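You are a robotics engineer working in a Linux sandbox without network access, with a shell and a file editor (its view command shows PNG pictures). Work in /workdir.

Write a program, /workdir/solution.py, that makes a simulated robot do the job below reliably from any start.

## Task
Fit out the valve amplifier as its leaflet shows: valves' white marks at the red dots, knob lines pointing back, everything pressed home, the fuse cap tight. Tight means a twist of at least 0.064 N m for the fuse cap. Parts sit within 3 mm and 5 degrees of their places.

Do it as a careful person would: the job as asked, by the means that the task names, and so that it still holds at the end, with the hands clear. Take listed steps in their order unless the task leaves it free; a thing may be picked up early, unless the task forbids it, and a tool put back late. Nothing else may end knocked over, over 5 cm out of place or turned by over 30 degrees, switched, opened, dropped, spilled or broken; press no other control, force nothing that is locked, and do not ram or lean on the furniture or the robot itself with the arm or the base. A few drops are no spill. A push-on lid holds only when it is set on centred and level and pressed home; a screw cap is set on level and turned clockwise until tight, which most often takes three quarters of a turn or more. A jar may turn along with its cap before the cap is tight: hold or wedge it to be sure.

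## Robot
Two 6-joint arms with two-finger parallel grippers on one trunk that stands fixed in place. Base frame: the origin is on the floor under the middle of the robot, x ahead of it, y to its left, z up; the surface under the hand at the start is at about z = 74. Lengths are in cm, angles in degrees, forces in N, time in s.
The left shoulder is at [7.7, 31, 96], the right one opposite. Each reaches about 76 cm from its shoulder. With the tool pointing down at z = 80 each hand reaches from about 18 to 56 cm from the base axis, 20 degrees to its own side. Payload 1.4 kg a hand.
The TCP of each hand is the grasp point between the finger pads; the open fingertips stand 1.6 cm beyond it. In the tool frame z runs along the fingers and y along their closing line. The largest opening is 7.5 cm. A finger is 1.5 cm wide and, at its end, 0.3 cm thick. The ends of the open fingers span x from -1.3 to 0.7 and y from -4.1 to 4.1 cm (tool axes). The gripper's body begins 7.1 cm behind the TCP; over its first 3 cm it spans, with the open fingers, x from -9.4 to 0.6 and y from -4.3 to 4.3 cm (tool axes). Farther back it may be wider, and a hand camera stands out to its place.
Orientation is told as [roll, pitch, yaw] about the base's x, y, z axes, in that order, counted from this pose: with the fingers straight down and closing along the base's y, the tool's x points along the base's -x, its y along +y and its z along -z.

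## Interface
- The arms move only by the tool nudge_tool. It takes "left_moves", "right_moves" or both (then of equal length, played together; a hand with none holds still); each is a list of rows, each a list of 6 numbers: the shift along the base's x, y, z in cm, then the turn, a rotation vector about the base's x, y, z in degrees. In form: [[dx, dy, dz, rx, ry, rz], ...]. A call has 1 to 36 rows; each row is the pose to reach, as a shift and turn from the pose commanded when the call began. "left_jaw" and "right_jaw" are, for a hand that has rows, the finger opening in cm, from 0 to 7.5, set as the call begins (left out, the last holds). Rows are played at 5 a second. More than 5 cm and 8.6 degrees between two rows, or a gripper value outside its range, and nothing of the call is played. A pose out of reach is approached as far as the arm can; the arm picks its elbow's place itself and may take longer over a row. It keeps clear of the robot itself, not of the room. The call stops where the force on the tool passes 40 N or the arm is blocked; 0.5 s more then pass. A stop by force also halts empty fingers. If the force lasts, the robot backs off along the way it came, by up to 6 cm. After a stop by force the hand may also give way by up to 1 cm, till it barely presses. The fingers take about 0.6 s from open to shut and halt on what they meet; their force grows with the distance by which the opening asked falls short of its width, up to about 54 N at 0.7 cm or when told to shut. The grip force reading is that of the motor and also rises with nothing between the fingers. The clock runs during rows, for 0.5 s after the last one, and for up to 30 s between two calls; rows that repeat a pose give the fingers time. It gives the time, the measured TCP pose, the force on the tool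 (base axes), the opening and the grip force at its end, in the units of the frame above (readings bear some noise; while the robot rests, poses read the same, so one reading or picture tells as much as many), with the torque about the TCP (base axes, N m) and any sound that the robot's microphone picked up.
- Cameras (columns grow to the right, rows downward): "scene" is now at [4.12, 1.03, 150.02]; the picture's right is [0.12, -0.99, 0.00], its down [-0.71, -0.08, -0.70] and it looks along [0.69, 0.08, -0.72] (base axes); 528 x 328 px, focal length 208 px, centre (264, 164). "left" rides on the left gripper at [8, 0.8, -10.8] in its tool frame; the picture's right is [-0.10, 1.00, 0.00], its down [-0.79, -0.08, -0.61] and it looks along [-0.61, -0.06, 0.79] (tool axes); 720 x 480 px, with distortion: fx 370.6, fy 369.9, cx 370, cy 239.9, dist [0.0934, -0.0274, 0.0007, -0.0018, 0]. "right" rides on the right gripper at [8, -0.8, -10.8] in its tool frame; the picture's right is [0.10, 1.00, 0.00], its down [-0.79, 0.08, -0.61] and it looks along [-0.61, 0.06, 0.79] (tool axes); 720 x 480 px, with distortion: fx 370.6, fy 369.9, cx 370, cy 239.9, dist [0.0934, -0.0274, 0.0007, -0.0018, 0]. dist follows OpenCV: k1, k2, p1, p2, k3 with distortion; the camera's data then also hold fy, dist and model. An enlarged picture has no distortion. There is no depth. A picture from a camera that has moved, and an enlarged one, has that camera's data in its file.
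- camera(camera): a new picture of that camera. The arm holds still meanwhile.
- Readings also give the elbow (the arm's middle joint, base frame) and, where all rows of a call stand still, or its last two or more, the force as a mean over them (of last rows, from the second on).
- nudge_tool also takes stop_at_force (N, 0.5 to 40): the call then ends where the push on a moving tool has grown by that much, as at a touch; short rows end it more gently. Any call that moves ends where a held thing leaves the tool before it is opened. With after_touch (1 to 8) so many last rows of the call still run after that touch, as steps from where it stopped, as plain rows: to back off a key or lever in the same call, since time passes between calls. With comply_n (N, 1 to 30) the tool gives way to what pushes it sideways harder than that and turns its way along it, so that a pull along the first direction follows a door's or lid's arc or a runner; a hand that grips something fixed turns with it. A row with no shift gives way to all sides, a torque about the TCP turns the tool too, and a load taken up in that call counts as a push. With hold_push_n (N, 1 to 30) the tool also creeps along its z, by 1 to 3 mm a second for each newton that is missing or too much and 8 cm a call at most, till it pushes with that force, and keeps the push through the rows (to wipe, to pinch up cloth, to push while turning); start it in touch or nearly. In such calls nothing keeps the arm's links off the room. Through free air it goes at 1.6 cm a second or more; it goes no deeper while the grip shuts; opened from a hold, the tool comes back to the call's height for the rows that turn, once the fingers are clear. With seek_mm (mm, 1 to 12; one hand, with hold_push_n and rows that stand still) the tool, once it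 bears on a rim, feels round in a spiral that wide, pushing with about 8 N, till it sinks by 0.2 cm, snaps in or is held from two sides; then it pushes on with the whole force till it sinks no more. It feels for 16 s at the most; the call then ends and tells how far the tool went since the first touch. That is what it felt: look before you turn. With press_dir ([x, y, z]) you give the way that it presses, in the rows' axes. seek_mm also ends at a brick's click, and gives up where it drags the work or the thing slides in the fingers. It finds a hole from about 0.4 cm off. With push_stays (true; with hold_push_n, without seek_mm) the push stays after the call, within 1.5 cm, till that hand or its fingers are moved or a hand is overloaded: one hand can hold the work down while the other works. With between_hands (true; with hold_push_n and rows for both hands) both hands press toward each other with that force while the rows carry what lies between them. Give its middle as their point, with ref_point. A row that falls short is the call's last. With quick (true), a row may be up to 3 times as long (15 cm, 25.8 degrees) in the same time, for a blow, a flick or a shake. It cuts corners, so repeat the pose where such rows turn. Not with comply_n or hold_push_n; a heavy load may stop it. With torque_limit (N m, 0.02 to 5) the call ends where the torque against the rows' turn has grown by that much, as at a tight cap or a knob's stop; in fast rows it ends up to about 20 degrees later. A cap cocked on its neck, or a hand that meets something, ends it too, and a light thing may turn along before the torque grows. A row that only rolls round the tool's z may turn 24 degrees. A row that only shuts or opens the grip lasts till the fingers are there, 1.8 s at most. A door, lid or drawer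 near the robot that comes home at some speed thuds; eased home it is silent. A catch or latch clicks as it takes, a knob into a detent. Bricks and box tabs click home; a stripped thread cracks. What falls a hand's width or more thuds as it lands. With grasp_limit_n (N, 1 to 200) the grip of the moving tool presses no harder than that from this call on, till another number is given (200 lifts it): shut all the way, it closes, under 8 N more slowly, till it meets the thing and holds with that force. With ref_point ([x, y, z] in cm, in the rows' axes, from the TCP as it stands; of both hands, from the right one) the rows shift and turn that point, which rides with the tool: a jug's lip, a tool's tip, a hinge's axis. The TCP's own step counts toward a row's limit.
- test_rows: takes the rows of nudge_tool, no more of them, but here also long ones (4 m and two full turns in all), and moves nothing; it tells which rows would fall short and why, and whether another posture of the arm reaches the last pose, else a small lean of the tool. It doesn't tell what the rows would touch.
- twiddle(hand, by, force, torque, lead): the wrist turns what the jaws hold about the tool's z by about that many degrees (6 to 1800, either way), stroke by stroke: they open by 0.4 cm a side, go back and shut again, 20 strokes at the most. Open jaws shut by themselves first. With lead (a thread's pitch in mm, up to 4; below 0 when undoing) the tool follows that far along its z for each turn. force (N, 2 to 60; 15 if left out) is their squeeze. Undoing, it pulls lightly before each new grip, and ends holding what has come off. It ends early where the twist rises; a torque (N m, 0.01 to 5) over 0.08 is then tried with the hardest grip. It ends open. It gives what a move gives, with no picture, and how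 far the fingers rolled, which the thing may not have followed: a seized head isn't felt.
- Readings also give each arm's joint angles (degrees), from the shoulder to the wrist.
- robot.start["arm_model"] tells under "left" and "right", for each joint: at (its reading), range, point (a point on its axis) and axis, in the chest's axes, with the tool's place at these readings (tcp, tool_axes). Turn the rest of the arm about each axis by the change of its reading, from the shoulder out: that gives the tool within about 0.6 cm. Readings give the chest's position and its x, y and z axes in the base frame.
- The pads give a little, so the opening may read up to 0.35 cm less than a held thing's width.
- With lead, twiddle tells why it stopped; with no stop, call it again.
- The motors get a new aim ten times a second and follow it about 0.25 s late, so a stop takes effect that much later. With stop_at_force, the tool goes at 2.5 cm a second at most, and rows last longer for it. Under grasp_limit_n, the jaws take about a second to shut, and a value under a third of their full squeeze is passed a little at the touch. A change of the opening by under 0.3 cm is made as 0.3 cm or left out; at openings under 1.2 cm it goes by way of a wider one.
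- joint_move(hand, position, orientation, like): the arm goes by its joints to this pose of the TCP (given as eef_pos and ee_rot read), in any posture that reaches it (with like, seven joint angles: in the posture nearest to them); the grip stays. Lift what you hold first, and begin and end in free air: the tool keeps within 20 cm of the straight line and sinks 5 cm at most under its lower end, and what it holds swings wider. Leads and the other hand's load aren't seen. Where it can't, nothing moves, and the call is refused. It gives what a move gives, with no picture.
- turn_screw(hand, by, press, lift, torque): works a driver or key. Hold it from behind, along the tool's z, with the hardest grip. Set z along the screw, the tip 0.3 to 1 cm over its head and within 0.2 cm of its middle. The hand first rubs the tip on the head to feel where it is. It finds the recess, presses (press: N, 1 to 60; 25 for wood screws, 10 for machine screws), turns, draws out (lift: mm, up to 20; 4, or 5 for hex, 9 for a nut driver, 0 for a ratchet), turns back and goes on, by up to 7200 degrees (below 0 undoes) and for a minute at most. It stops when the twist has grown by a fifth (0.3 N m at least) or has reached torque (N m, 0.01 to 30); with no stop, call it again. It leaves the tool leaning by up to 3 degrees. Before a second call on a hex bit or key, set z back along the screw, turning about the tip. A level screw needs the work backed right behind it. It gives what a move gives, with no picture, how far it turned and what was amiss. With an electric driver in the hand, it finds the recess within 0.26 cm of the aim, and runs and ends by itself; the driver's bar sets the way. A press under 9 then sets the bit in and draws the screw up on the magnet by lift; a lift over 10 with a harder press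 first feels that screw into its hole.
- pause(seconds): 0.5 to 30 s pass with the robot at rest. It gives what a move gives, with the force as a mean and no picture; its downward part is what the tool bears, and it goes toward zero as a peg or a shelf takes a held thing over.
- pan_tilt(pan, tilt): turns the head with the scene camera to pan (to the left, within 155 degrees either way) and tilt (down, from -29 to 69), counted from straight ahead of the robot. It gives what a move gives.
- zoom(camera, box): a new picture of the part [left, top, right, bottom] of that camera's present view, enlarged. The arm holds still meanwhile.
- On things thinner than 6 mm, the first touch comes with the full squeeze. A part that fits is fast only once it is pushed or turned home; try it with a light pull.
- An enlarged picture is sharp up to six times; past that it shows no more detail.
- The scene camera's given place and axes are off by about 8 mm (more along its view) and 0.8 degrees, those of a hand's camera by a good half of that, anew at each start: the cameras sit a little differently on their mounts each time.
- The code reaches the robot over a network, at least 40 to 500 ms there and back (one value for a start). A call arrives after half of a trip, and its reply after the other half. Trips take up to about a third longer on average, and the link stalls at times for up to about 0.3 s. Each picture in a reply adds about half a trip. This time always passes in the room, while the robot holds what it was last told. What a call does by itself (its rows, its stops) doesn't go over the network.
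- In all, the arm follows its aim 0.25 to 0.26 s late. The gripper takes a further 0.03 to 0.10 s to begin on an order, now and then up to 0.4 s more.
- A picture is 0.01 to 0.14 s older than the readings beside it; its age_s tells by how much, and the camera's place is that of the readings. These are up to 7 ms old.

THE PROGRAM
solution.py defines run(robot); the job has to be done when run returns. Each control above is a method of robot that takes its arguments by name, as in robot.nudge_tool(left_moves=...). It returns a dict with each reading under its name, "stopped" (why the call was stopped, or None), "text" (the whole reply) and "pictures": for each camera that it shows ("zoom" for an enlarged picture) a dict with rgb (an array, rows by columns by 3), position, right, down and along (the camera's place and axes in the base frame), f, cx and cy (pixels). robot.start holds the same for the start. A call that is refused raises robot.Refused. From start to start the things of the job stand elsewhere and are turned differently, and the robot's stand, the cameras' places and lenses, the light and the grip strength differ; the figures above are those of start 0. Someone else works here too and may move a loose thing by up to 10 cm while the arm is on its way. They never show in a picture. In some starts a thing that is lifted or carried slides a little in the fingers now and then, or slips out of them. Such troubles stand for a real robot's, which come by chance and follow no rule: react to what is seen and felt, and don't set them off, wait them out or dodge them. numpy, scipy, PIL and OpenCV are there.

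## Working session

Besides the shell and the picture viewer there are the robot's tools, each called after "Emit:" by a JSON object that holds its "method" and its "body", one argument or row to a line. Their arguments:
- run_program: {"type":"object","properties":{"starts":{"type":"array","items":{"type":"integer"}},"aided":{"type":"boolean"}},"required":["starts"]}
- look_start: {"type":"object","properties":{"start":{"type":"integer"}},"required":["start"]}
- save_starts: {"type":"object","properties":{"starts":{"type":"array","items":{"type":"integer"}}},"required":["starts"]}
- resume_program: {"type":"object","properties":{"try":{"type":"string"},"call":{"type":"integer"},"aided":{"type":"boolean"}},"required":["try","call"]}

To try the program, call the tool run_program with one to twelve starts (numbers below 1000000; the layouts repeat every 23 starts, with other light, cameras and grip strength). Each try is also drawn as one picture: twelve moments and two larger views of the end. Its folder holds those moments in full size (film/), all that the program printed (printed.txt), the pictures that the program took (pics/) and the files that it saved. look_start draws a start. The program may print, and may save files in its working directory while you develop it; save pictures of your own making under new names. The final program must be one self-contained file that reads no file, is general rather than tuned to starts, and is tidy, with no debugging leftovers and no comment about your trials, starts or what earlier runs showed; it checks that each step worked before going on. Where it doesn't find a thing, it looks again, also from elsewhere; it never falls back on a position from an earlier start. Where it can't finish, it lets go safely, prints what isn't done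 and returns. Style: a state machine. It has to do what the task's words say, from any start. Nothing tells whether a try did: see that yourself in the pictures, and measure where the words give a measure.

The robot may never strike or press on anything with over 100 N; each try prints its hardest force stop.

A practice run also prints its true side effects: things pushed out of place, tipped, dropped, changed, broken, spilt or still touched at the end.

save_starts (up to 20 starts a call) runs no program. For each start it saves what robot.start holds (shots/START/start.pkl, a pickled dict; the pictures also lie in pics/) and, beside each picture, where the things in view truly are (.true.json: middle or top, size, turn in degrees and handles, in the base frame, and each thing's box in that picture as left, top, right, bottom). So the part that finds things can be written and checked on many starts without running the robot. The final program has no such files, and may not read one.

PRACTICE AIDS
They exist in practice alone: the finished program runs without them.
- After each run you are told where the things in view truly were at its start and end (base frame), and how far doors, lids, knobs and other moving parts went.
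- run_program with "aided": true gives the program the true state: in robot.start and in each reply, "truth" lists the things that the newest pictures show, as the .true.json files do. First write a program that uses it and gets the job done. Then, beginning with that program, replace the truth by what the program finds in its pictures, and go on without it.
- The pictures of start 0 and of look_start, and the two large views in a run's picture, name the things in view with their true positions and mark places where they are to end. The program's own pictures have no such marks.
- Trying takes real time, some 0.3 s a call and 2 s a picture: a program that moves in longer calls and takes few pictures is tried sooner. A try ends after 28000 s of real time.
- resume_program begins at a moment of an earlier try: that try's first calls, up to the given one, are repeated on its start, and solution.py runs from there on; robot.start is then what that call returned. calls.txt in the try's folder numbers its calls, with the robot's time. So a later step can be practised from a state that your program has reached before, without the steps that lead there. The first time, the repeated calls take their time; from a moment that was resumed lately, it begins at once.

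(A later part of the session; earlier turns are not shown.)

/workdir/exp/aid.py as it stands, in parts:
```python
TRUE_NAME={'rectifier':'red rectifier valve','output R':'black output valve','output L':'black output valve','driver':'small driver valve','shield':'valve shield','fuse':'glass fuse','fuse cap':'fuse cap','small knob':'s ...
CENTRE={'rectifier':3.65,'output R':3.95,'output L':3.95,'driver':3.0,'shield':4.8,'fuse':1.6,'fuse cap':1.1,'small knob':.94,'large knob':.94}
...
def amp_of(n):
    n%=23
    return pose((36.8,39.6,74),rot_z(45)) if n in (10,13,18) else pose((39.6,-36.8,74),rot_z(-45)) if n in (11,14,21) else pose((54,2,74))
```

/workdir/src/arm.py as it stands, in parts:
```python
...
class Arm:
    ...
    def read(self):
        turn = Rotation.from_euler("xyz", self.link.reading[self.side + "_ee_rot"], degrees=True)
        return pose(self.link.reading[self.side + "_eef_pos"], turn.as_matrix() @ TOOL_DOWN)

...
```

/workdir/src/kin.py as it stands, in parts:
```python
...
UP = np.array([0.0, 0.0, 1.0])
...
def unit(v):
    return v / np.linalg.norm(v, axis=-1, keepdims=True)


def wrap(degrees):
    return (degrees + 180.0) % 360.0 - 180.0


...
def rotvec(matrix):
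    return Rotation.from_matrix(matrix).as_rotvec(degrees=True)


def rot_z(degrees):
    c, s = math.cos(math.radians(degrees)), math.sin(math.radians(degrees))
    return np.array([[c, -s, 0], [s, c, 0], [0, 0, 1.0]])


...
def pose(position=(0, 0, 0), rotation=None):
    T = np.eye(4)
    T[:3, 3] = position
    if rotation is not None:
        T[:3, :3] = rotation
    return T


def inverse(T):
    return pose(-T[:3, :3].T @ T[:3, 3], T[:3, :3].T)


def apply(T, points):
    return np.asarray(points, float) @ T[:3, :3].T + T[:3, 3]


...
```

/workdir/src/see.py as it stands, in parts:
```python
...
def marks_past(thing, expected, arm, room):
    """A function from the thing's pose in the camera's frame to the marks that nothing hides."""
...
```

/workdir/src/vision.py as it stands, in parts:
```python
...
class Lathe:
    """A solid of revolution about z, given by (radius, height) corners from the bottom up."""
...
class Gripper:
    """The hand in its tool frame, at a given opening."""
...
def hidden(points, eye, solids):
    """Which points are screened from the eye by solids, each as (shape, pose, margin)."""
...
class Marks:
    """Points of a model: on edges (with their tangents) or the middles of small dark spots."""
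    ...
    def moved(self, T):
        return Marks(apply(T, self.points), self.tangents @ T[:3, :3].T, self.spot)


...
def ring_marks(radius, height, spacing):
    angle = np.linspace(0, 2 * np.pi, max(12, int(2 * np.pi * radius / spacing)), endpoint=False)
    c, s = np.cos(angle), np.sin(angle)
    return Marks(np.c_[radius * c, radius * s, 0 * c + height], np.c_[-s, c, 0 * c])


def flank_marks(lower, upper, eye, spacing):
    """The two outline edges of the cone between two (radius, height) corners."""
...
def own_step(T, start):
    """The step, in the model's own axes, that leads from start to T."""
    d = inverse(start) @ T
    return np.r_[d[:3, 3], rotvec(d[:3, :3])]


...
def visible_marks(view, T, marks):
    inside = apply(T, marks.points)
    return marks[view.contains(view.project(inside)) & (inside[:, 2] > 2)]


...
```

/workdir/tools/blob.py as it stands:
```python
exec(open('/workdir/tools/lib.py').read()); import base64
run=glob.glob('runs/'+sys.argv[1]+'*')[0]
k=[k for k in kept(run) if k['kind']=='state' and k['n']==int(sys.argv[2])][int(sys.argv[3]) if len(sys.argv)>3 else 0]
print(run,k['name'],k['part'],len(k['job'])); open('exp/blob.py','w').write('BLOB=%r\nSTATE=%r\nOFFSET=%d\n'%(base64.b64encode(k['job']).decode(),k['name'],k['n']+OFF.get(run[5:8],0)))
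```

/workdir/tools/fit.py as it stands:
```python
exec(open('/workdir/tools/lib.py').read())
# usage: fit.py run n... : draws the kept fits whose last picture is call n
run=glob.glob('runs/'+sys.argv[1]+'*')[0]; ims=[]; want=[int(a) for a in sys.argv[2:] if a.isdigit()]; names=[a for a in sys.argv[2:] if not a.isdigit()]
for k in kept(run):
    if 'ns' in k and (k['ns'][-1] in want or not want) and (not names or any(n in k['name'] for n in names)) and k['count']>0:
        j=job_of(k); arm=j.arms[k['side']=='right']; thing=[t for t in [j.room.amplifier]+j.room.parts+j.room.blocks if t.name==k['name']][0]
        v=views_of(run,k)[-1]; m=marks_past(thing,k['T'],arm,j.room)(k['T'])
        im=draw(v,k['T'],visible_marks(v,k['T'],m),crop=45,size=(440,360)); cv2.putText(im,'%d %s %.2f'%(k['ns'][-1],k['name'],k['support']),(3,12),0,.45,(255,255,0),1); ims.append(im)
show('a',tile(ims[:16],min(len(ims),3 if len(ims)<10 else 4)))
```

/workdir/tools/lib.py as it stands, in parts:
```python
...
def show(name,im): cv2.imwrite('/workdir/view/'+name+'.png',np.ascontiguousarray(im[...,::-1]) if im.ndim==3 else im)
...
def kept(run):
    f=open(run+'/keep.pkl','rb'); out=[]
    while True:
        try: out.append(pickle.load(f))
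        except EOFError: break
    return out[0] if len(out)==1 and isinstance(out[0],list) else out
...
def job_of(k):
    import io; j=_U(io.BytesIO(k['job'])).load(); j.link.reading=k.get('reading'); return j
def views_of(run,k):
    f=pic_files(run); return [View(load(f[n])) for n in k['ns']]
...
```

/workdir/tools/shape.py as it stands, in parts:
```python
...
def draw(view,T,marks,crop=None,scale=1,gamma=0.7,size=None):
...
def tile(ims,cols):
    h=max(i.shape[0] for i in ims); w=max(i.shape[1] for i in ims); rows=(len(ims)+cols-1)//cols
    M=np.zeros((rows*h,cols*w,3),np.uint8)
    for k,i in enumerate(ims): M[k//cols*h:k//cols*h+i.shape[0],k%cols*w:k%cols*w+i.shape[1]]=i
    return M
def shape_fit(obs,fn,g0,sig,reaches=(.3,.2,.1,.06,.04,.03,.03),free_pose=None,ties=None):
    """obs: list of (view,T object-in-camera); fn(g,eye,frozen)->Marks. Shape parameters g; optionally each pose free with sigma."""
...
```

```bash
cd /workdir && sed -n '/approach driver/,/#147 height/p' runs/027_start13/log.txt | grep -v "nudge1 " | sed -e 's/ tr=\[[^]]*\]//' | cut -c1-200; sed -n '/\[37\] approach/,/#76 height/p' runs/027_start11/log.txt | grep "sight\|held" | cut -c1-200; sed -i "s/glob.glob('runs\/'+sys.argv\[1\]+'\*')\[0\]/find_run(sys.argv[1])/" tools/fit.py tools/blob.py; cat >> tools/lib.py <<'E'
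def find_run(s):
    a=s.split(':'); return sorted(glob.glob('runs/%s_start%s'%(a[0],a[1] if len(a)>1 else '*')))[0]
E
python3 tools/fit.py 027:13 driver; cp view/a.png view/b.png; python3 tools/fit.py 027:11 "output R"
```

```text
[125] approach driver t=168 cpu=28 
   #126 joint0 t=171 p=[34.61 41.35 93.  ] Fz=-0 Mz=-0.04 o=4.55/0.1 T(57.7, 21.6, 79.0)/90/0 
   #127 joint0 t=172 p=[34.6  41.35 93.  ] Fz=1 Mz=-0.02 o=4.55/0.0 T(57.7, 21.6, 79.0)/90/0 
   #128 nudge12 t=175 p=[54.38 18.85 89.  ] Fz=-1 Mz=-0.04 o=4.24/0.1 T(57.7, 21.6, 79.0)/90/0 
  #129 sight driver 0.72/309 dtool=[-0.03  0.03 -0.02  0.11  0.1  -0.09] at=[57.63 21.38 76.  ] 109 d=[-0.17 -0.22  0.   18.68] T(57.7, 21.6, 79.0)/90/0  1.6s
[129] reach driver t=175 cpu=30 ('left', 30, -50, -50, 2.0)
   #130 nudge8 t=179 p=[56.54 19.78 83.85] Fz=-0 Mz=-0.04 o=4.24/0.0 T(57.7, 21.6, 79.0)/90/0 
  #131 sight driver 0.69/303 dtool=[-0.03 -0.13 -0.09 -0.35  0.15 -0.02] at=[57.51 21.5  76.  ] 107 d=[-0.12  0.12  0.   -1.5 ] T(57.7, 21.6, 79.0)/90/0  1.1s
   #132 nudge5 t=182 p=[57.5  21.57 80.93] Fz=1 Mz=0.04 o=4.24/0.0 T(57.7, 21.6, 79.0)/90/0 
  #133 sight driver 0.80/298 dtool=[-0.04 -0.01 -0.06 -0.03  0.11  0.02] at=[57.47 21.51 76.  ] 107 d=[-0.04  0.01  0.   -0.45] T(57.7, 21.6, 79.0)/90/0  0.2s
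[133] grasp driver t=182 cpu=32 
   #134 nudge8 t=186 p=[57.43 21.57 80.71] Fz=1 Mz=0.04 o=2.73/31.9 T(57.7, 21.6, 79.0)/90/1 
[134] lift driver t=186 cpu=32 
   #135 nudge9 t=188 off=[  1.87 -36.14  -2.76   0.57   0.01  61.62] Fz=-2 Mz=-0.01 o=2.73/33.0 T(57.5, 21.6, 81.0)/90/0 
   #136 nudge3 t=189 off=[  1.85 -35.95  -0.41   0.88   0.09  61.98] Fz=-3 Mz=-0.01 o=2.73/32.3 T(57.4, 21.7, 83.4)/90/0 
[136] carry driver t=189 cpu=32 
   #137 nudge19 t=195 off=[ 0.04  0.04  4.76  0.27 -0.2   0.12] Fz=2 Mz=0.05 o=2.73/32.5 T(30.4, 45.8, 88.5)/29/1 
  #138 sight amplifier 0.80/211 dtool=[-0.06  0.04 -0.08 -0.25 -0.04  0.03]  off=[ 0.02  0.09  4.67  0.06 -0.05  0.15] 0.1s
  #139 held driver 0.83/223 dtool=[0. 0. 0. 0. 0. 0.] dheld=[-0.03 -0.03  0.01 -0.49  0.69  0.67] off=[-0.02  0.06  4.69 -0.43  0.64  0.82] 0.3s
[139] align driver t=195 cpu=33 
   #140 nudge5 t=198 off=[0.19 0.03 2.02 0.09 0.48 0.16] Fz=1 Mz=0.0 o=2.73/32.2 T(30.6, 46.0, 85.8)/28/1 
  #143 sight amplifier 0.85/223 dtool=[ 0.02  0.01 -0.04 -0.08 -0.05  0.01]  off=[ 0.28 -0.    1.9  -0.02  0.36 -0.38] 0.1s
  #144 held driver 0.87/222 dtool=[0. 0. 0. 0. 0. 0.] dheld=[-0.03  0.04  0.06 -0.39 -0.38 -0.55] off=[ 0.26  0.03  1.96 -0.41 -0.02 -0.93] 0.3s
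[144] insert driver t=199 cpu=34 
   #145 nudge7 t=202 off=[ 0.57 -0.18  1.48 -0.73  0.5  -0.78] Fz=4 Mz=0.01 o=2.73/32.1 T(31.1, 46.1, 85.3)/28/1 
   #146 nudge8 t=204 off=[ 1.01 -0.3   1.44 -0.92  0.56 -0.78] Fz=11 Mz=-0.03 o=2.73/32.3 T(31.5, 46.3, 85.3)/28/1 
  #147 height 1.51 read 1.44 at 3.0 N T(31.5, 46.3, 85.3)/28/1
  #41 sight amplifier 0.71/232 dtool=[-0.1  -0.13  0.07 -0.3   0.36  0.16]   1.2s
  #41 sight output R 0.70/325 dtool=[ 0.01  0.   -0.02  0.02 -0.02  0.  ] at=[ 19.83 -43.53  76.  ] -35 d=[  0.03   0.07   0.   -14.42] T(19.8, -43.6, 79.9)/-21/0  1.7s
  #43 sight amplifier 0.41/131 dtool=[ 0.  0. -0.  0. -0. -0.]   0.9s
  #43 sight output R 0.46/326 dtool=[ 0.  0. -0.  0. -0. -0.] at=[ 19.83 -43.53  76.  ] -35 d=[0. 0. 0. 0.] T(19.8, -43.6, 79.9)/-21/0  1.0s
  #52 sight amplifier 0.69/231 dtool=[-0.05 -0.05  0.07 -0.25  0.15  0.18]   1.1s
  #52 sight output R 0.83/326 dtool=[ 0.01  0.01 -0.04  0.03 -0.03 -0.01] at=[ 19.84 -43.53  76.01] -20 d=[0.04 0.07 0.01 0.79] T(19.8, -43.6, 79.9)/-21/0  0.3s
  #54 sight amplifier 0.64/219 dtool=[-0.05 -0.1   0.03 -0.18 -0.02 -0.31]   0.9s
  #54 sight output R 0.74/325 dtool=[ 0.   -0.01 -0.02 -0.04 -0.01 -0.02] at=[ 19.83 -43.49  76.02] -19 d=[0.   0.05 0.01 1.7 ] T(19.8, -43.6, 79.9)/-21/0  0.9s
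  #57 sight amplifier 0.29/127 dtool=[ 0.    0.   -0.    0.01 -0.    0.  ]   0.6s
  #57 sight output R 0.73/326 dtool=[-0.01 -0.01  0.03 -0.05  0.04  0.1 ] at=[ 19.84 -43.49  76.01] -19 d=[ 0.01 -0.   -0.01 -0.39] T(19.8, -43.6, 79.9)/-21/0  0.9s
  #62 sight amplifier 0.92/204 dtool=[-0.04 -0.08 -0.01 -0.03  0.19 -0.01]  off=[-0.08 -0.24  4.28  0.09  0.03 -0.08] 0.1s
  #63 held output R 0.86/229 dtool=[0. 0. 0. 0. 0. 0.] dheld=[-0.04 -0.1   0.21 -0.51 -0.27 -1.95] off=[-0.13 -0.34  4.49 -0.42 -0.24 -2.03] 0.3s
  #68 sight amplifier 0.87/195 dtool=[ 0.01 -0.08  0.02 -0.06  0.05 -0.03]  off=[ 0.22  0.09  1.86 -0.08  0.5  -0.04] 0.1s
  #69 held output R 0.82/229 dtool=[0. 0. 0. 0. 0. 0.] dheld=[ 0.02  0.01 -0.05 -0.06  0.08 -0.28] off=[ 0.25  0.09  1.81 -0.14  0.58 -0.33] 0.3s
  #73 sight amplifier 0.90/194 dtool=[ 0.02  0.01 -0.01  0.02  0.03  0.07]  off=[ 0.12  0.05  1.8  -0.16  0.83 -0.05] 0.1s
```

View /workdir/view/b.png

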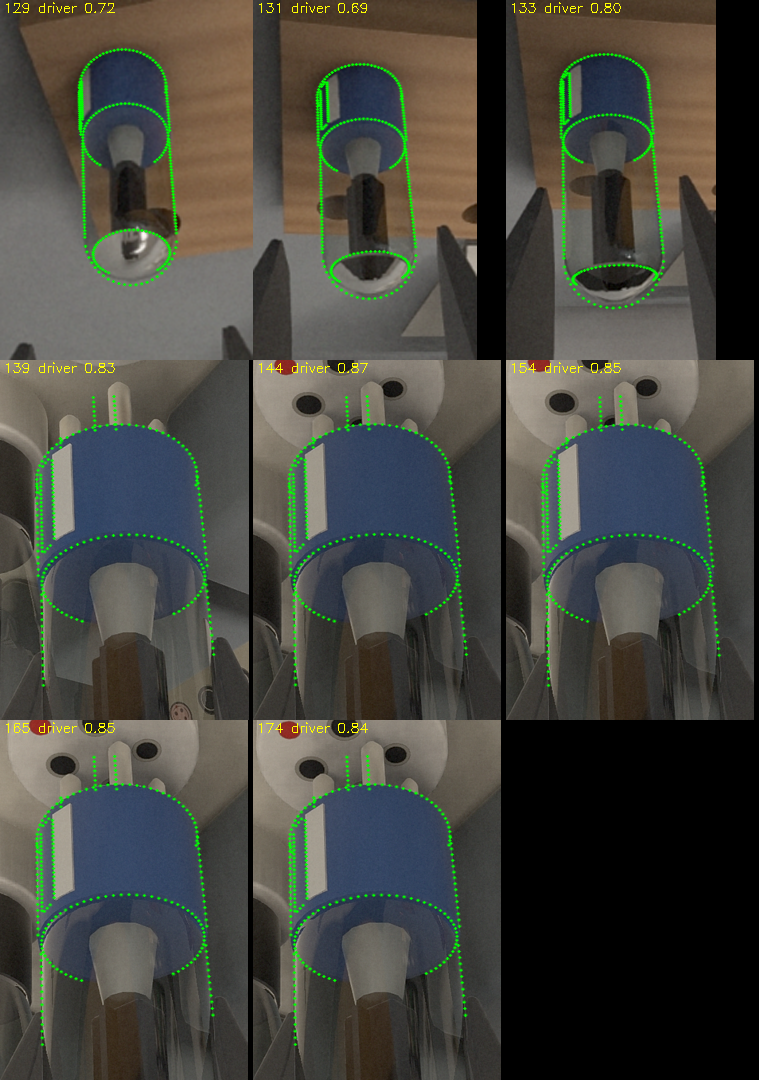

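View /workdir/view/a.png

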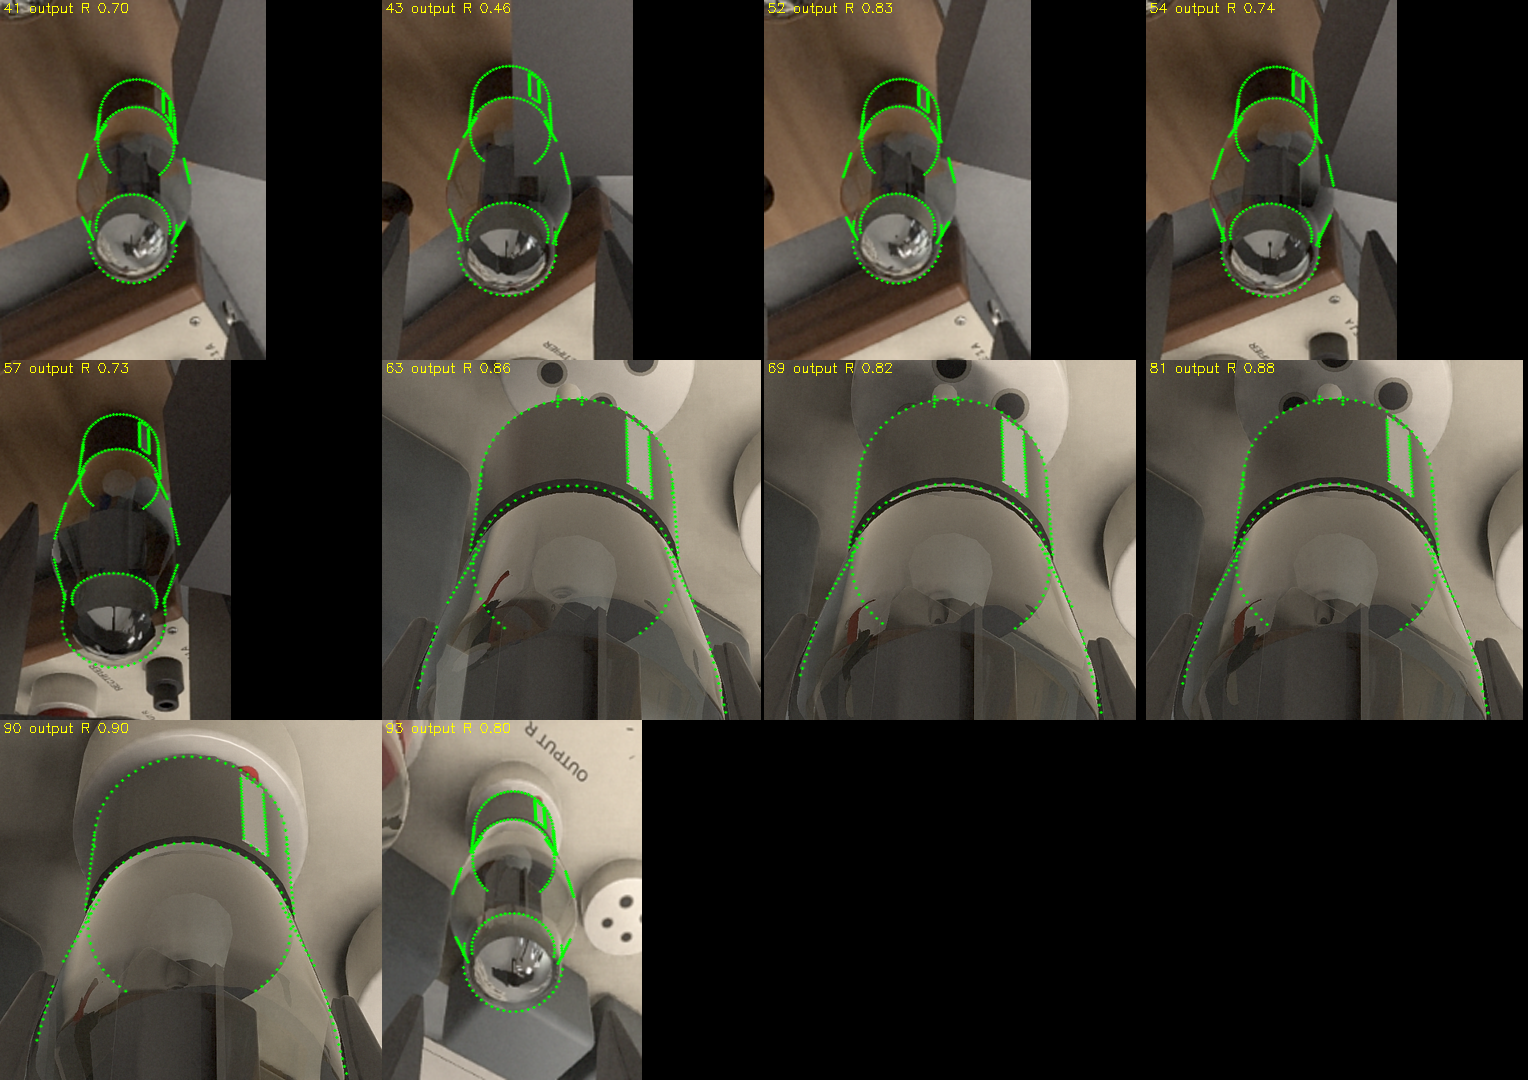

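```bash
cd /workdir && cat > tools/bias.py <<'E'
exec(open('/workdir/tools/lib.py').read())
# held-fit minus truth, in the camera's terms: along the ray, and across
def amp_true(run):
    n=int(run.split('start')[-1]); return amp_of(n)@pose((-.15,.05,-.05))
rows={}
for r in sys.argv[1:]:
  for run in sorted(glob.glob('runs/'+r+'*')):
    K=[k for k in kept(run) if 'ns' in k]
    for k in K:
        if k['kind']=='held' and k['support']>.5:
            a=[x for x in K if x['ns'][-1]==k['ns'][-1]-1 and x['name']=='amplifier']
            ts=[t for t in k['reading']['truth'] if t['name']==TRUE_NAME[k['name']]]
            if not ts or not a or a[0]['support']<.6: continue
            a=a[0]; W=amp_true(run)@inverse(a['T']); p=apply(W@k['T'],(0,0,CENTRE[k['name']])); t=min(ts,key=lambda t:np.linalg.norm(p-t['centre']))
            d=p-t['centre']; ray=unit(p-W[:3,3]); side=unit(np.cross(UP,ray)); up=np.cross(ray,side)
            rows.setdefault((k['name'],run[5:],k['side']),[]).append([d@ray,d@side,d@up,wrap(rotvec((W@k['T'])[:3,:3])[2]-t['yaw']-90),k['support'],a['support']])
for key in sorted(rows): v=np.array(rows[key]); print(key,len(v),v.mean(0),v.std(0)[:3])
E
python3 tools/bias.py 017 021 022 024 026 027
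```

```text
('driver', '021_start0', 'right') 1 [-0.04  0.09  0.    0.19  0.86  0.69] [0. 0. 0.]
('driver', '027_start13', 'left') 5 [-0.07  0.05  0.   16.94  0.85  0.84] [0.03 0.02 0.02]
('fuse', '021_start0', 'left') 7 [-0.75  0.05 -0.05 15.63  0.85  0.85] [0.2  0.02 0.04]
('fuse', '022_start0', 'left') 3 [-0.    0.02 -0.06 14.45  0.94  0.85] [0.02 0.01 0.03]
('fuse', '027_start11', 'right') 2 [  0.12   0.02  -0.05 -15.39   0.95   0.9 ] [0.06 0.01 0.  ]
('fuse cap', '022_start0', 'left') 2 [ 0.01  0.06 -0.06 30.07  0.99  0.86] [0.01 0.   0.05]
('fuse cap', '024_start0', 'left') 2 [-0.01  0.08 -0.07 19.45  0.98  0.84] [0.02 0.   0.01]
('fuse cap', '027_start11', 'right') 2 [ 0.01  0.01 -0.07 70.03  0.98  0.89] [0.02 0.02 0.03]
('large knob', '026_start0', 'right') 5 [-0.19  0.04 -0.08  0.05  0.93  0.91] [0.02 0.03 0.03]
('large knob', '027_start11', 'right') 3 [-0.    0.01 -0.08 -0.09  1.    0.89] [0.01 0.02 0.03]
('output L', '017_start0', 'right') 2 [-0.07  0.   -0.    0.28  0.85  0.7 ] [0.03 0.07 0.02]
('output L', '021_start0', 'right') 1 [-0.03  0.06 -0.04 -0.41  0.93  0.78] [0. 0. 0.]
('output L', '027_start13', 'left') 4 [-0.04  0.03  0.07 -0.24  0.87  0.72] [0.07 0.05 0.07]
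('output R', '017_start0', 'right') 3 [-0.13  0.07  0.02 -0.24  0.89  0.77] [0.07 0.03 0.04]
('output R', '027_start11', 'right') 4 [-0.1  -0.    0.04 -0.3   0.86  0.89] [0.02 0.02 0.03]
('output R', '027_start13', 'left') 3 [-0.04  0.03  0.05 -0.57  0.87  0.73] [0.1  0.01 0.03]
('rectifier', '017_start0', 'right') 3 [-0.05  0.08  0.09 -0.09  0.91  0.87] [0.02 0.01 0.07]
('rectifier', '027_start1', 'right') 5 [-0.11  0.05  0.11 -0.06  0.83  0.84] [0.03 0.02 0.01]
('rectifier', '027_start11', 'right') 3 [-0.02  0.01  0.09 -0.15  0.88  0.82] [0.07 0.04 0.08]
('rectifier', '027_start13', 'left') 3 [-0.04  0.03  0.04  0.09  0.87  0.75] [0.03 0.04 0.05]
('rectifier', '027_start2', 'right') 5 [-0.05  0.04  0.11  0.05  0.88  0.82] [0.02 0.03 0.04]
('shield', '021_start0', 'left') 3 [-0.29  0.04  0.17 25.98  0.98  0.73] [0.03 0.02 0.04]
('shield', '027_start11', 'right') 1 [ 0.03  0.01 -0.   10.01  0.97  0.88] [0. 0. 0.]
('small knob', '024_start0', 'right') 4 [-0.35  0.05 -0.06 -1.6   0.93  0.92] [0.08 0.03 0.03]
('small knob', '026_start0', 'right') 3 [ 0.    0.05 -0.06  0.08  0.98  0.92] [0.01 0.02 0.03]
('small knob', '027_start11', 'right') 3 [ 0.07 -0.02 -0.05  0.13  0.99  0.91] [0.03 0.01 0.04]
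```

```bash
cd /workdir && for f in runs/0{17,21,26,27}_*/log.txt; do grep -B1 "^\[.*release" $f | grep held | sed -e 's/dtool.*off=/off=/' | sed "s|^|${f:5:11}|"; done; python3 - <<'E'
exec(open('/workdir/tools/lib.py').read())
ims=[]
for r,n in (('027:13',45),('027:13',83),('027:11',34),('027:11',90),('021',50),('027:1',41)):
    run=find_run(r); k=[k for k in kept(run) if k['kind']=='held' and k['ns'][-1]==n][0]
    j=job_of(k); arm=j.arms[k['side']=='right']; thing=[t for t in j.room.parts if t.name==k['name']][0]
    v=views_of(run,k)[-1]; m=marks_past(thing,k['T'],arm,j.room)(k['T']); m=m[m.points[:,2]<3.2]; m=m[np.arange(len(m))%2==0]
    ims.append(draw(v,k['T'],visible_marks(v,k['T'],m),crop=25,size=(520,520)))
show('a',tile(ims,3))
E
```

```text
021_start0/  #5 held output L 0.93/223 off=[-0.03 -0.    0.08 -0.15 -0.92 -0.41] 0.2s
021_start0/  #50 held driver 0.86/221 off=[-0.09  0.02  0.06 -0.16 -0.46  0.2 ] 0.2s
021_start0/  #121 held shield 0.97/72 off=[-0.26  0.04  0.35 -0.07  0.28 -0.13] 0.1s
026_start0/  #519 held small knob 0.98/147 off=[-0.04 -0.01 -0.02 -0.28 -0.1   0.08] 0.2s
026_start0/  #579 held large knob 0.95/221 off=[-0.24 -0.04  0.02 -0.17  0.81  0.17] 0.2s
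027_start11  #34 held rectifier 0.89/213 off=[-0.03 -0.02  0.02 -0.31 -0.77 -0.55] 0.3s
027_start11  #90 held output R 0.90/223 off=[-0.1  -0.05  0.17 -0.26 -0.01 -0.68] 0.3s
027_start11  #139 held shield 0.97/70 off=[-0.03  0.    0.03 -0.08 -0.24  0.01] 0.2s
027_start11  #501 held small knob 0.99/149 off=[-0.   -0.01 -0.04  0.01 -0.    0.18] 0.2s
027_start11  #536 held large knob 1.00/221 off=[-0.05 -0.01 -0.02  0.07 -0.15  0.02] 0.2s
027_start13  #45 held rectifier 0.89/211 off=[-0.09  0.01  0.12 -0.19 -0.68 -0.34] 0.3s
027_start13  #83 held output R 0.92/216 off=[-0.08  0.01  0.17 -0.25  0.38 -0.61] 0.3s
027_start13  #122 held output L 0.90/217 off=[-0.06 -0.01  0.15 -0.42 -0.9  -0.12] 0.3s
```

View /workdir/view/a.png

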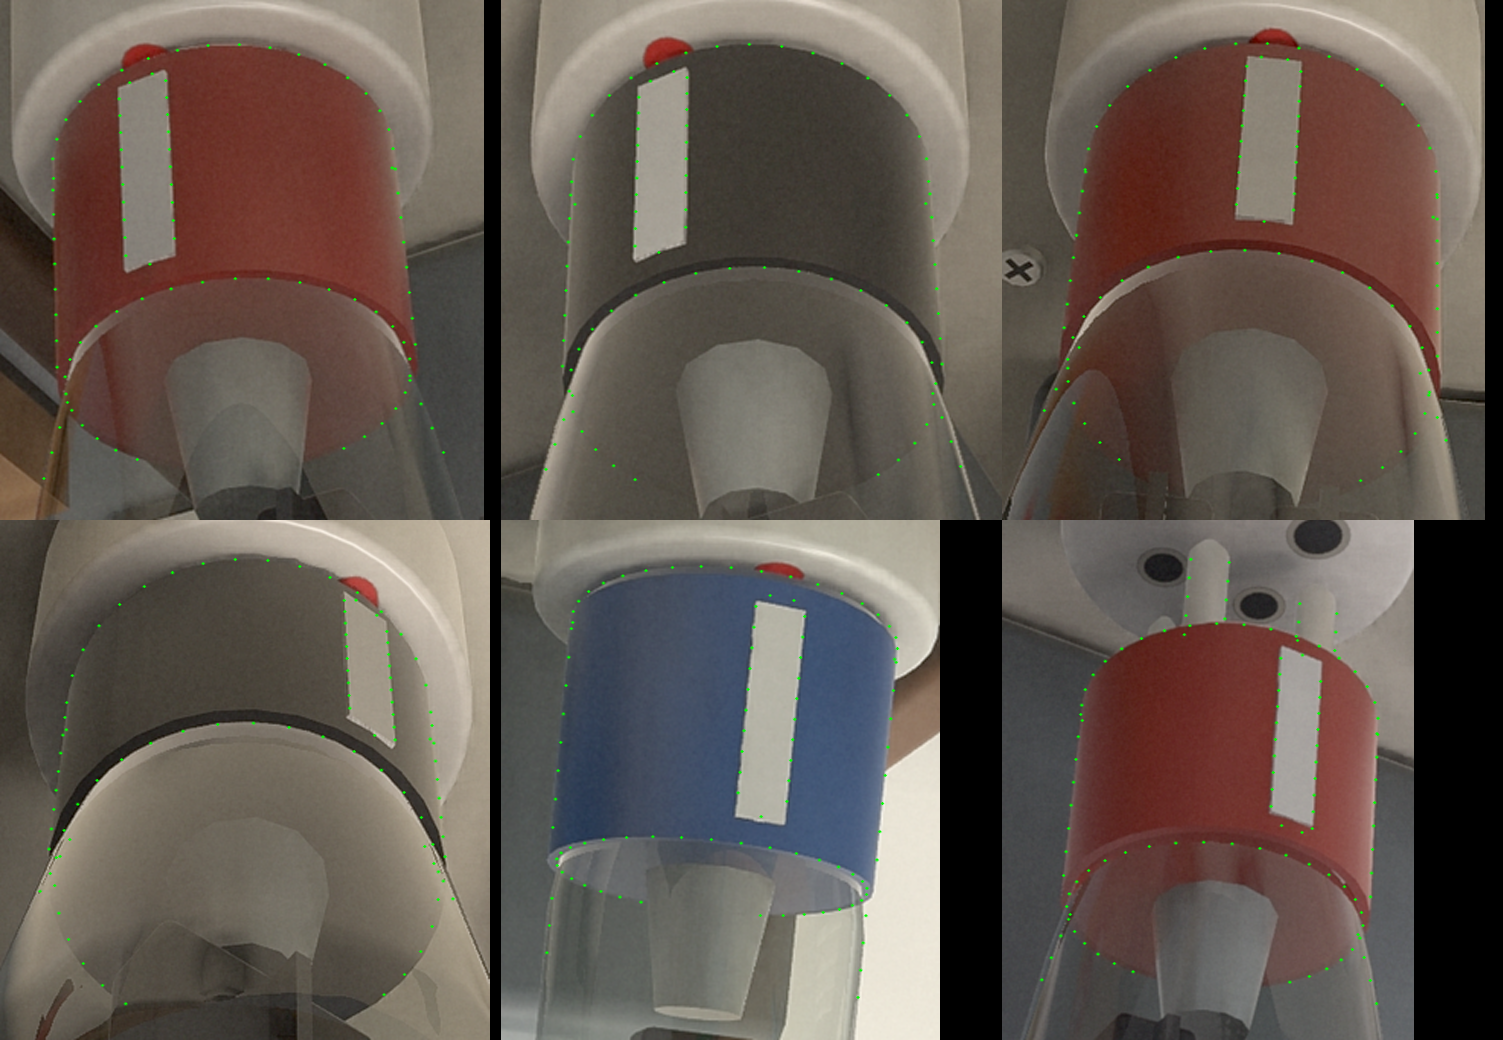

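```bash
cd /workdir && cat > tools/cal_valve.py <<'E'
exec(open('/workdir/tools/lib.py').read())
obs=[]; meta=[]
for r,n in (('027:13',45),('027:13',83),('027:13',122),('027:11',34),('027:11',90),('021',50),('021',5)):
    run=find_run(r); K=[k for k in kept(run) if 'ns' in k]; k=[k for k in K if k['kind']=='held' and k['ns'][-1]==n][0]; a=[x for x in K if x['ns'][-1]==n-1][0]
    j=job_of(k); arm=j.arms[k['side']=='right']; thing=[t for t in j.room.parts if t.name==k['name']][0]
    T=a['T']@thing.seat; T=T@pose(rotation=rot_z(own_step(k['T'],T)[5])); obs.append((views_of(run,k)[-1],T)); meta.append((thing,Gripper(arm.opening),arm.mount))
def fl(r1,z1,r2,z2,eye,n):
    fm=flank_marks((r1,z1),(r2,z2),eye,1e9); m=Marks()
    for p,t in zip(fm.points,fm.tangents): m+=Marks(p+t*(z2-z1)*np.linspace(-.5,.5,n)[:,None],t)
    return m
def fn(g,eye,T,k):
    R,z0,z1,r2,z2,w,sx,lo,hi=g; m=Marks()
    for rr,z in ((R,z0),(R,z1),(r2,z2)): m+=ring_marks(1,0,.08).moved(np.diag([rr,rr,1,1])).moved(pose((0,0,z)))
    m+=fl(R,.1,R,2.0,eye,16)
    for s in (-1,1): m+=Marks(np.c_[np.full(16,-sx),np.full(16,s*w),np.linspace(.3,1.8,16)],(0,0,1))
    for z in (lo,hi): m+=Marks([(-sx,y,z) for y in np.linspace(-.15,.15,6)],(0,1,0))
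    if k is None: return m,None
    body=Lathe([(R,0),(R,2.08),(1.3,2.1),(1.3,6)])
    return m,~hidden(m.points,eye,[(body,np.eye(4),-.04),(meta[k][1],inverse(meta[k][2]@T),.07)])
g,s,Ts,st=shape_fit(obs,fn,(1.46,0,2.1,1.34,2.15,.205,1.47,.19,1.92),(.05,.1,.1,.1,.1,.03,.03,.1,.1),reaches=(.08,.06,.04,.03,.02,.02,.015,.015,.015),free_pose=(.02,.02,.01,.15,.15,1))
print('%.4f '*len(g)%tuple(g),s,st); ims=[]
for i,((v,T0),T) in enumerate(zip(obs,Ts)):
    print(meta[i][0].name,own_step(T,T0)); m,vis=fn(g,inverse(T)[:3,3],T,i); ims.append(draw(v,T,m[vis],crop=25,size=(520,520)))
show('a',tile(ims[:6],3))
E
python3 tools/cal_valve.py
```

```text
1.4593 0.0138 2.1554 1.3553 2.1533 0.2092 1.4917 0.2318 1.9752  [0.   0.01 0.01 0.   0.01 0.   0.01 0.01 0.01] [0.69, 0.61, 0.67, 0.57, 0.73, 0.52, 0.8]
rectifier [ 0.   -0.02 -0.01 -0.02 -0.2  -0.02]
output R [-0.01 -0.03  0.   -0.11  0.08 -0.64]
output L [-0.02 -0.02  0.02 -0.09  0.36 -0.22]
rectifier [-0.03 -0.01 -0.   -0.01  0.    0.19]
output R [-0.02  0.01 -0.01 -0.07 -0.35  0.42]
driver [-0.    0.01  0.01 -0.12  0.06 -0.9 ]
output L [ 0.01 -0.01 -0.01 -0.1  -0.12 -0.13]
```

View /workdir/view/a.png

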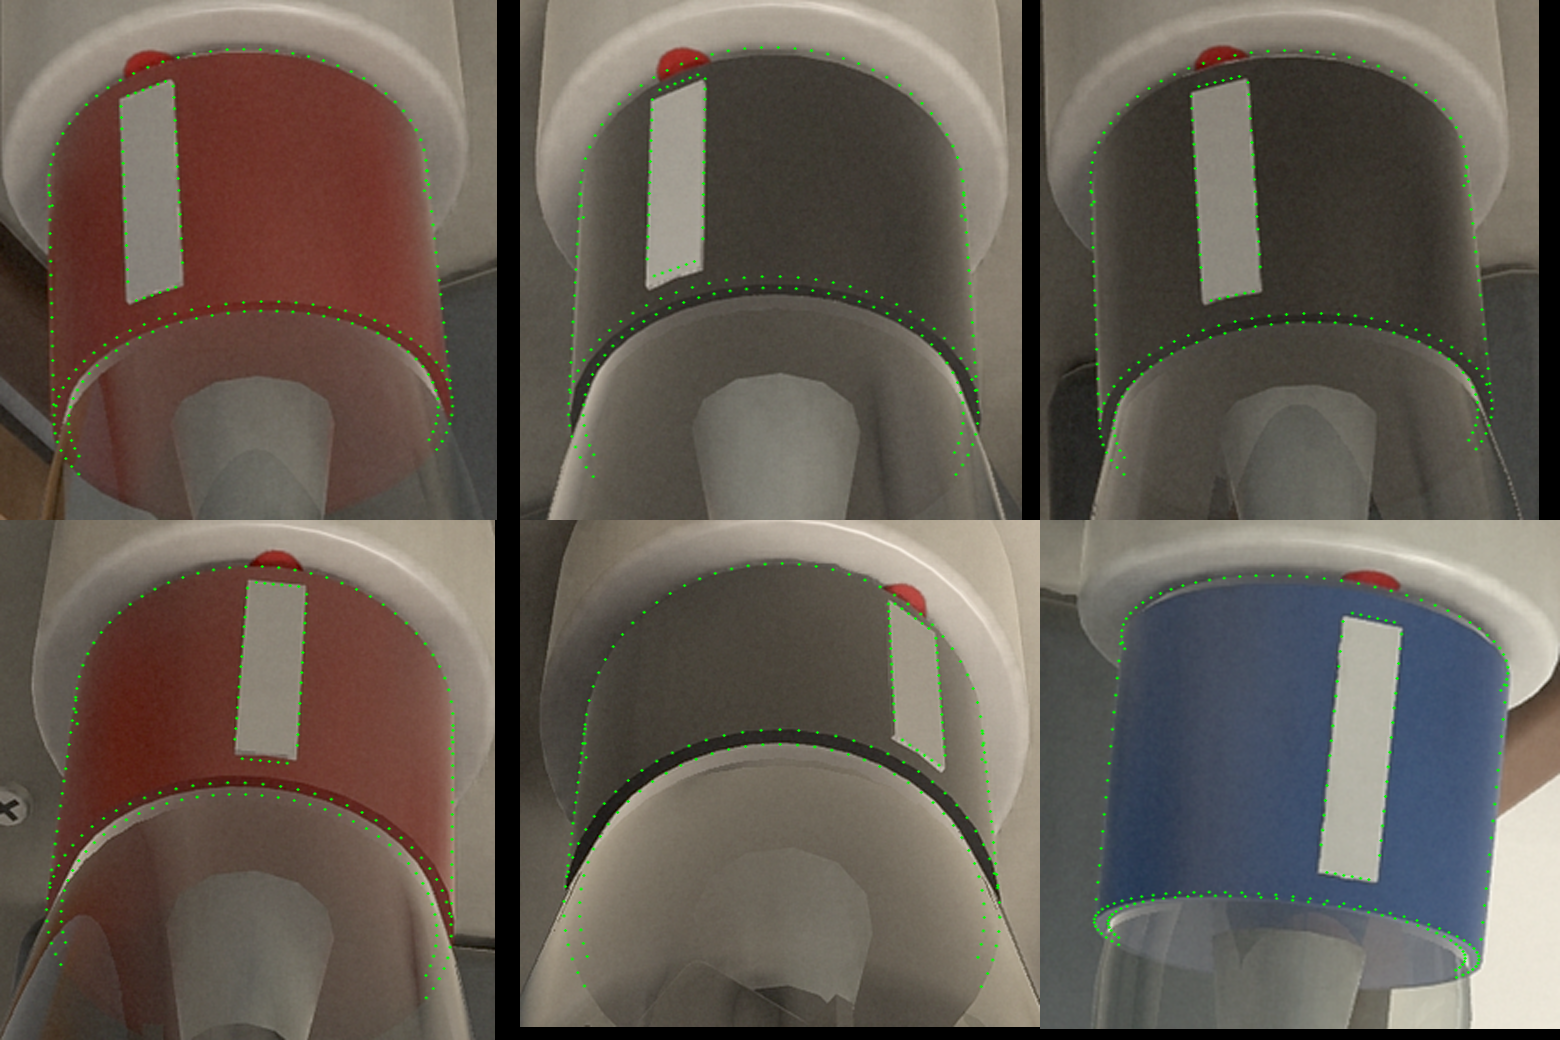

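```bash
cd /workdir && sed -i 's/(1.46,0,2.1,1.34,2.15,.205,1.47,.19,1.92),(.05,.1,.1,.1,.1,.03,.03,.1,.1)/(1.46,0,2.14,1.35,2.14,.209,1.49,.21,1.96),(.0001,.0001,.1,.1,.1,.03,.03,.1,.1)/; s/free_pose=(.02,.02,.01,.15,.15,1)/free_pose=(.3,.3,.3,.4,.4,2)/; s/obs.append((views_of(run,k)\[-1\],T))/obs.append((views_of(run,k)[-1],shifted(T,k["T"][:3,3]-T[:3,3]))); T00.append(T)/; s/^obs=\[\]; meta=\[\]/obs=[]; meta=[]; T00=[]/; s/own_step(T,T0));/own_step(T,T00[i]),"%.4f"%(np.linalg.norm(T00[i][:3,3])\/np.linalg.norm(T[:3,3])));/' tools/cal_valve.py && python3 tools/cal_valve.py
```

```text
1.4600 -0.0000 2.1608 1.3633 2.1490 0.2106 1.4737 0.1813 1.9734  [0.   0.   0.   0.   0.   0.   0.   0.   0.01] [0.66, 0.88, 0.74, 0.65, 0.81, 0.84, 0.76]
rectifier [-0.08  0.01  0.11  0.22 -0.03 -0.21] 1.0081
output R [-0.01 -0.03  0.1  -0.7  -0.33 -0.09] 1.0043
output L [-0.02 -0.01  0.1   0.06  0.14 -0.08] 1.0049
rectifier [-0.01 -0.01 -0.03  0.06  0.52 -0.03] 0.9989
output R [-0.01  0.01 -0.01 -0.04 -0.48 -0.17] 0.9997
driver [ 0.    0.04  0.03 -0.07 -0.23 -0.18] 1.0000
output L [ 0.03 -0.    0.02  0.01  0.06 -0.25] 0.9989
```

View /workdir/view/a.png

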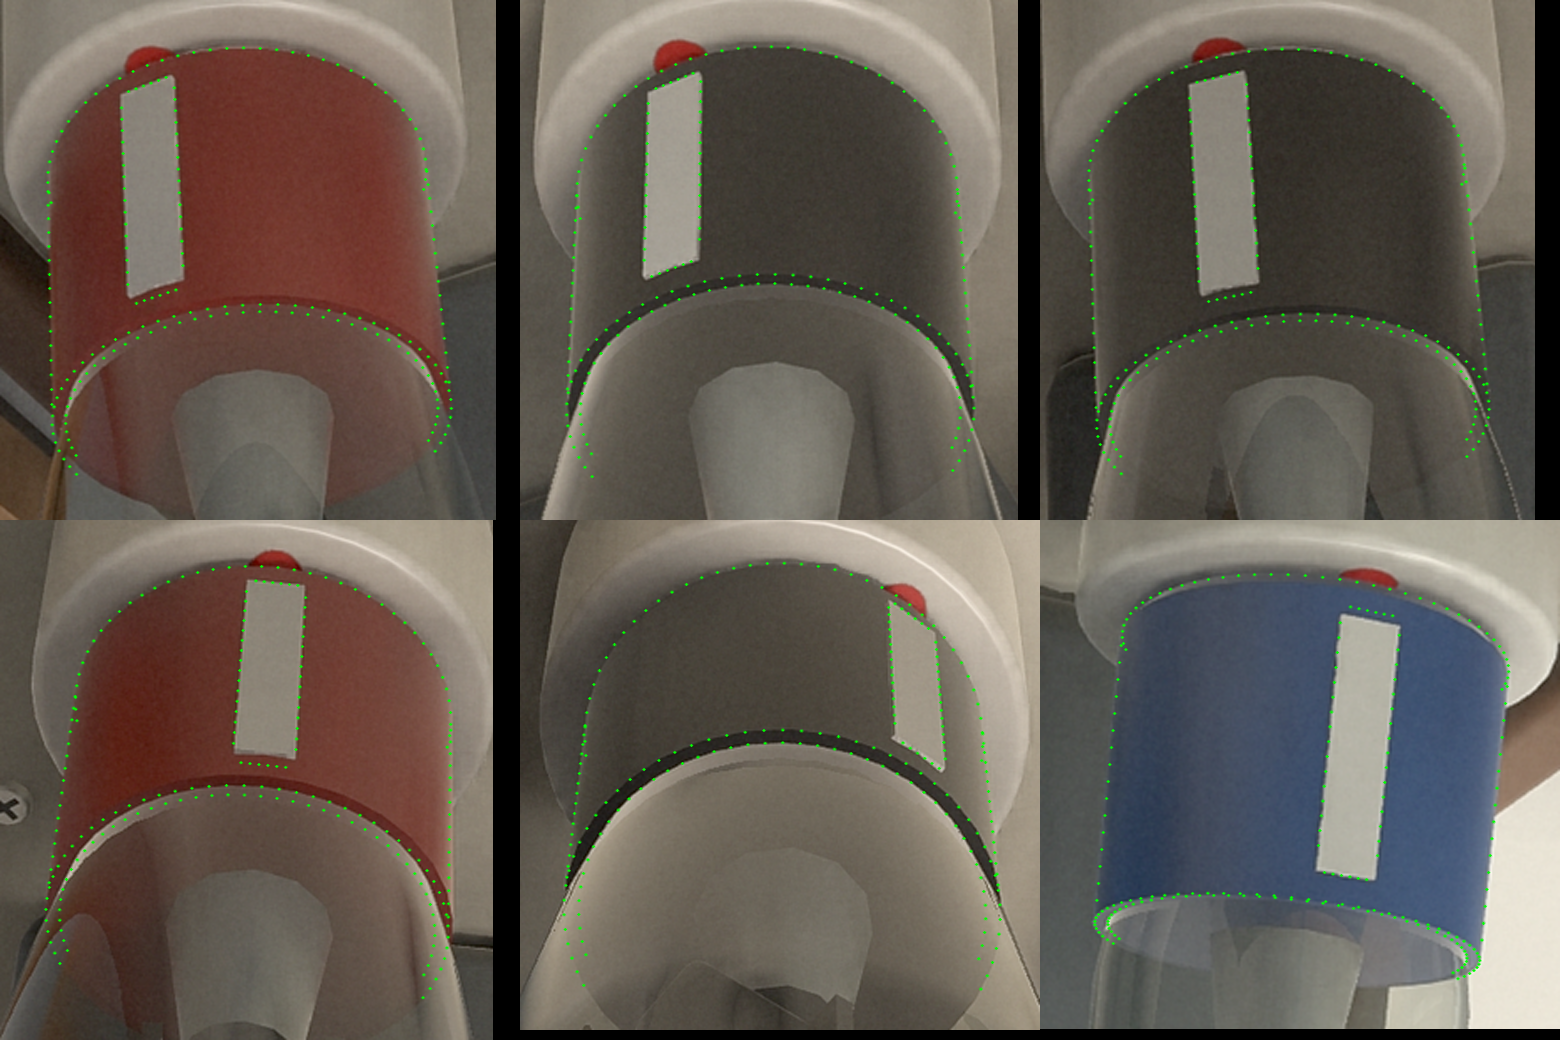

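```bash
cd /workdir && python3 - <<'E'
s=open('tools/cal_valve.py').read(); exec(s[:s.index('g,s,Ts,st=')])
M=meta[:]
for i,o in enumerate(obs):
    meta=[M[i]]; best=None
    for dz in (0,-.07):
        g,s,Ts,st=shape_fit([o],fn,(1.46,0,2.16+dz,1.36,2.15+dz,.21,1.474,.19,1.97+dz),(.0001,.0001,.1,.003,.1,.001,.001,.1,.1),reaches=(.05,.04,.03,.02,.02,.015,.015,.015),free_pose=(.3,.3,.3,.2,.2,2))
        if best is None or st>best[3]: best=g,s,Ts,st
    g,s,Ts,st=best; e=inverse(Ts[0])[:3,3]
    print(M[i][0].name,'%.3f '*4%tuple(g[[2,4,7,8]]),st,own_step(Ts[0],T00[i]),'elev %.0f'%np.degrees(np.arctan2(e[2]-1,np.hypot(*e[:2]))),o[0].focal)
E
```

```text
rectifier 2.089 2.086 0.177 1.909  [0.91] [-0.07  0.01  0.1   0.22 -0.01 -0.16] elev 36 [1018.3 1018.3]
output R 2.126 2.119 0.184 1.948  [0.83] [-0.04 -0.    0.14 -0.29  0.2   0.02] elev 43 [1099.9 1099.9]
output L 2.087 2.083 0.179 1.900  [0.85] [-0.07  0.    0.14 -0.1   0.04  0.11] elev 34 [970. 970.]
rectifier 2.087 2.086 0.178 1.903  [0.85] [ 0.03 -0.02 -0.06 -0.34  0.03 -0.02] elev 45 [1162.8 1162.8]
output R 2.118 2.109 0.170 1.958  [0.8] [-0.03  0.    0.04 -0.19 -0.18  0.03] elev 57 [1365.6 1365.6]
driver 2.162 2.161 0.190 1.966  [0.8] [-0.02  0.03  0.03 -0.16  0.11 -0.17] elev 17 [843.3 843.3]
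output L 2.098 2.096 0.183 1.904  [0.89] [-0.04 -0.    0.08 -0.11 -0.07  0.11] elev 26 [917.4 917.4]
```

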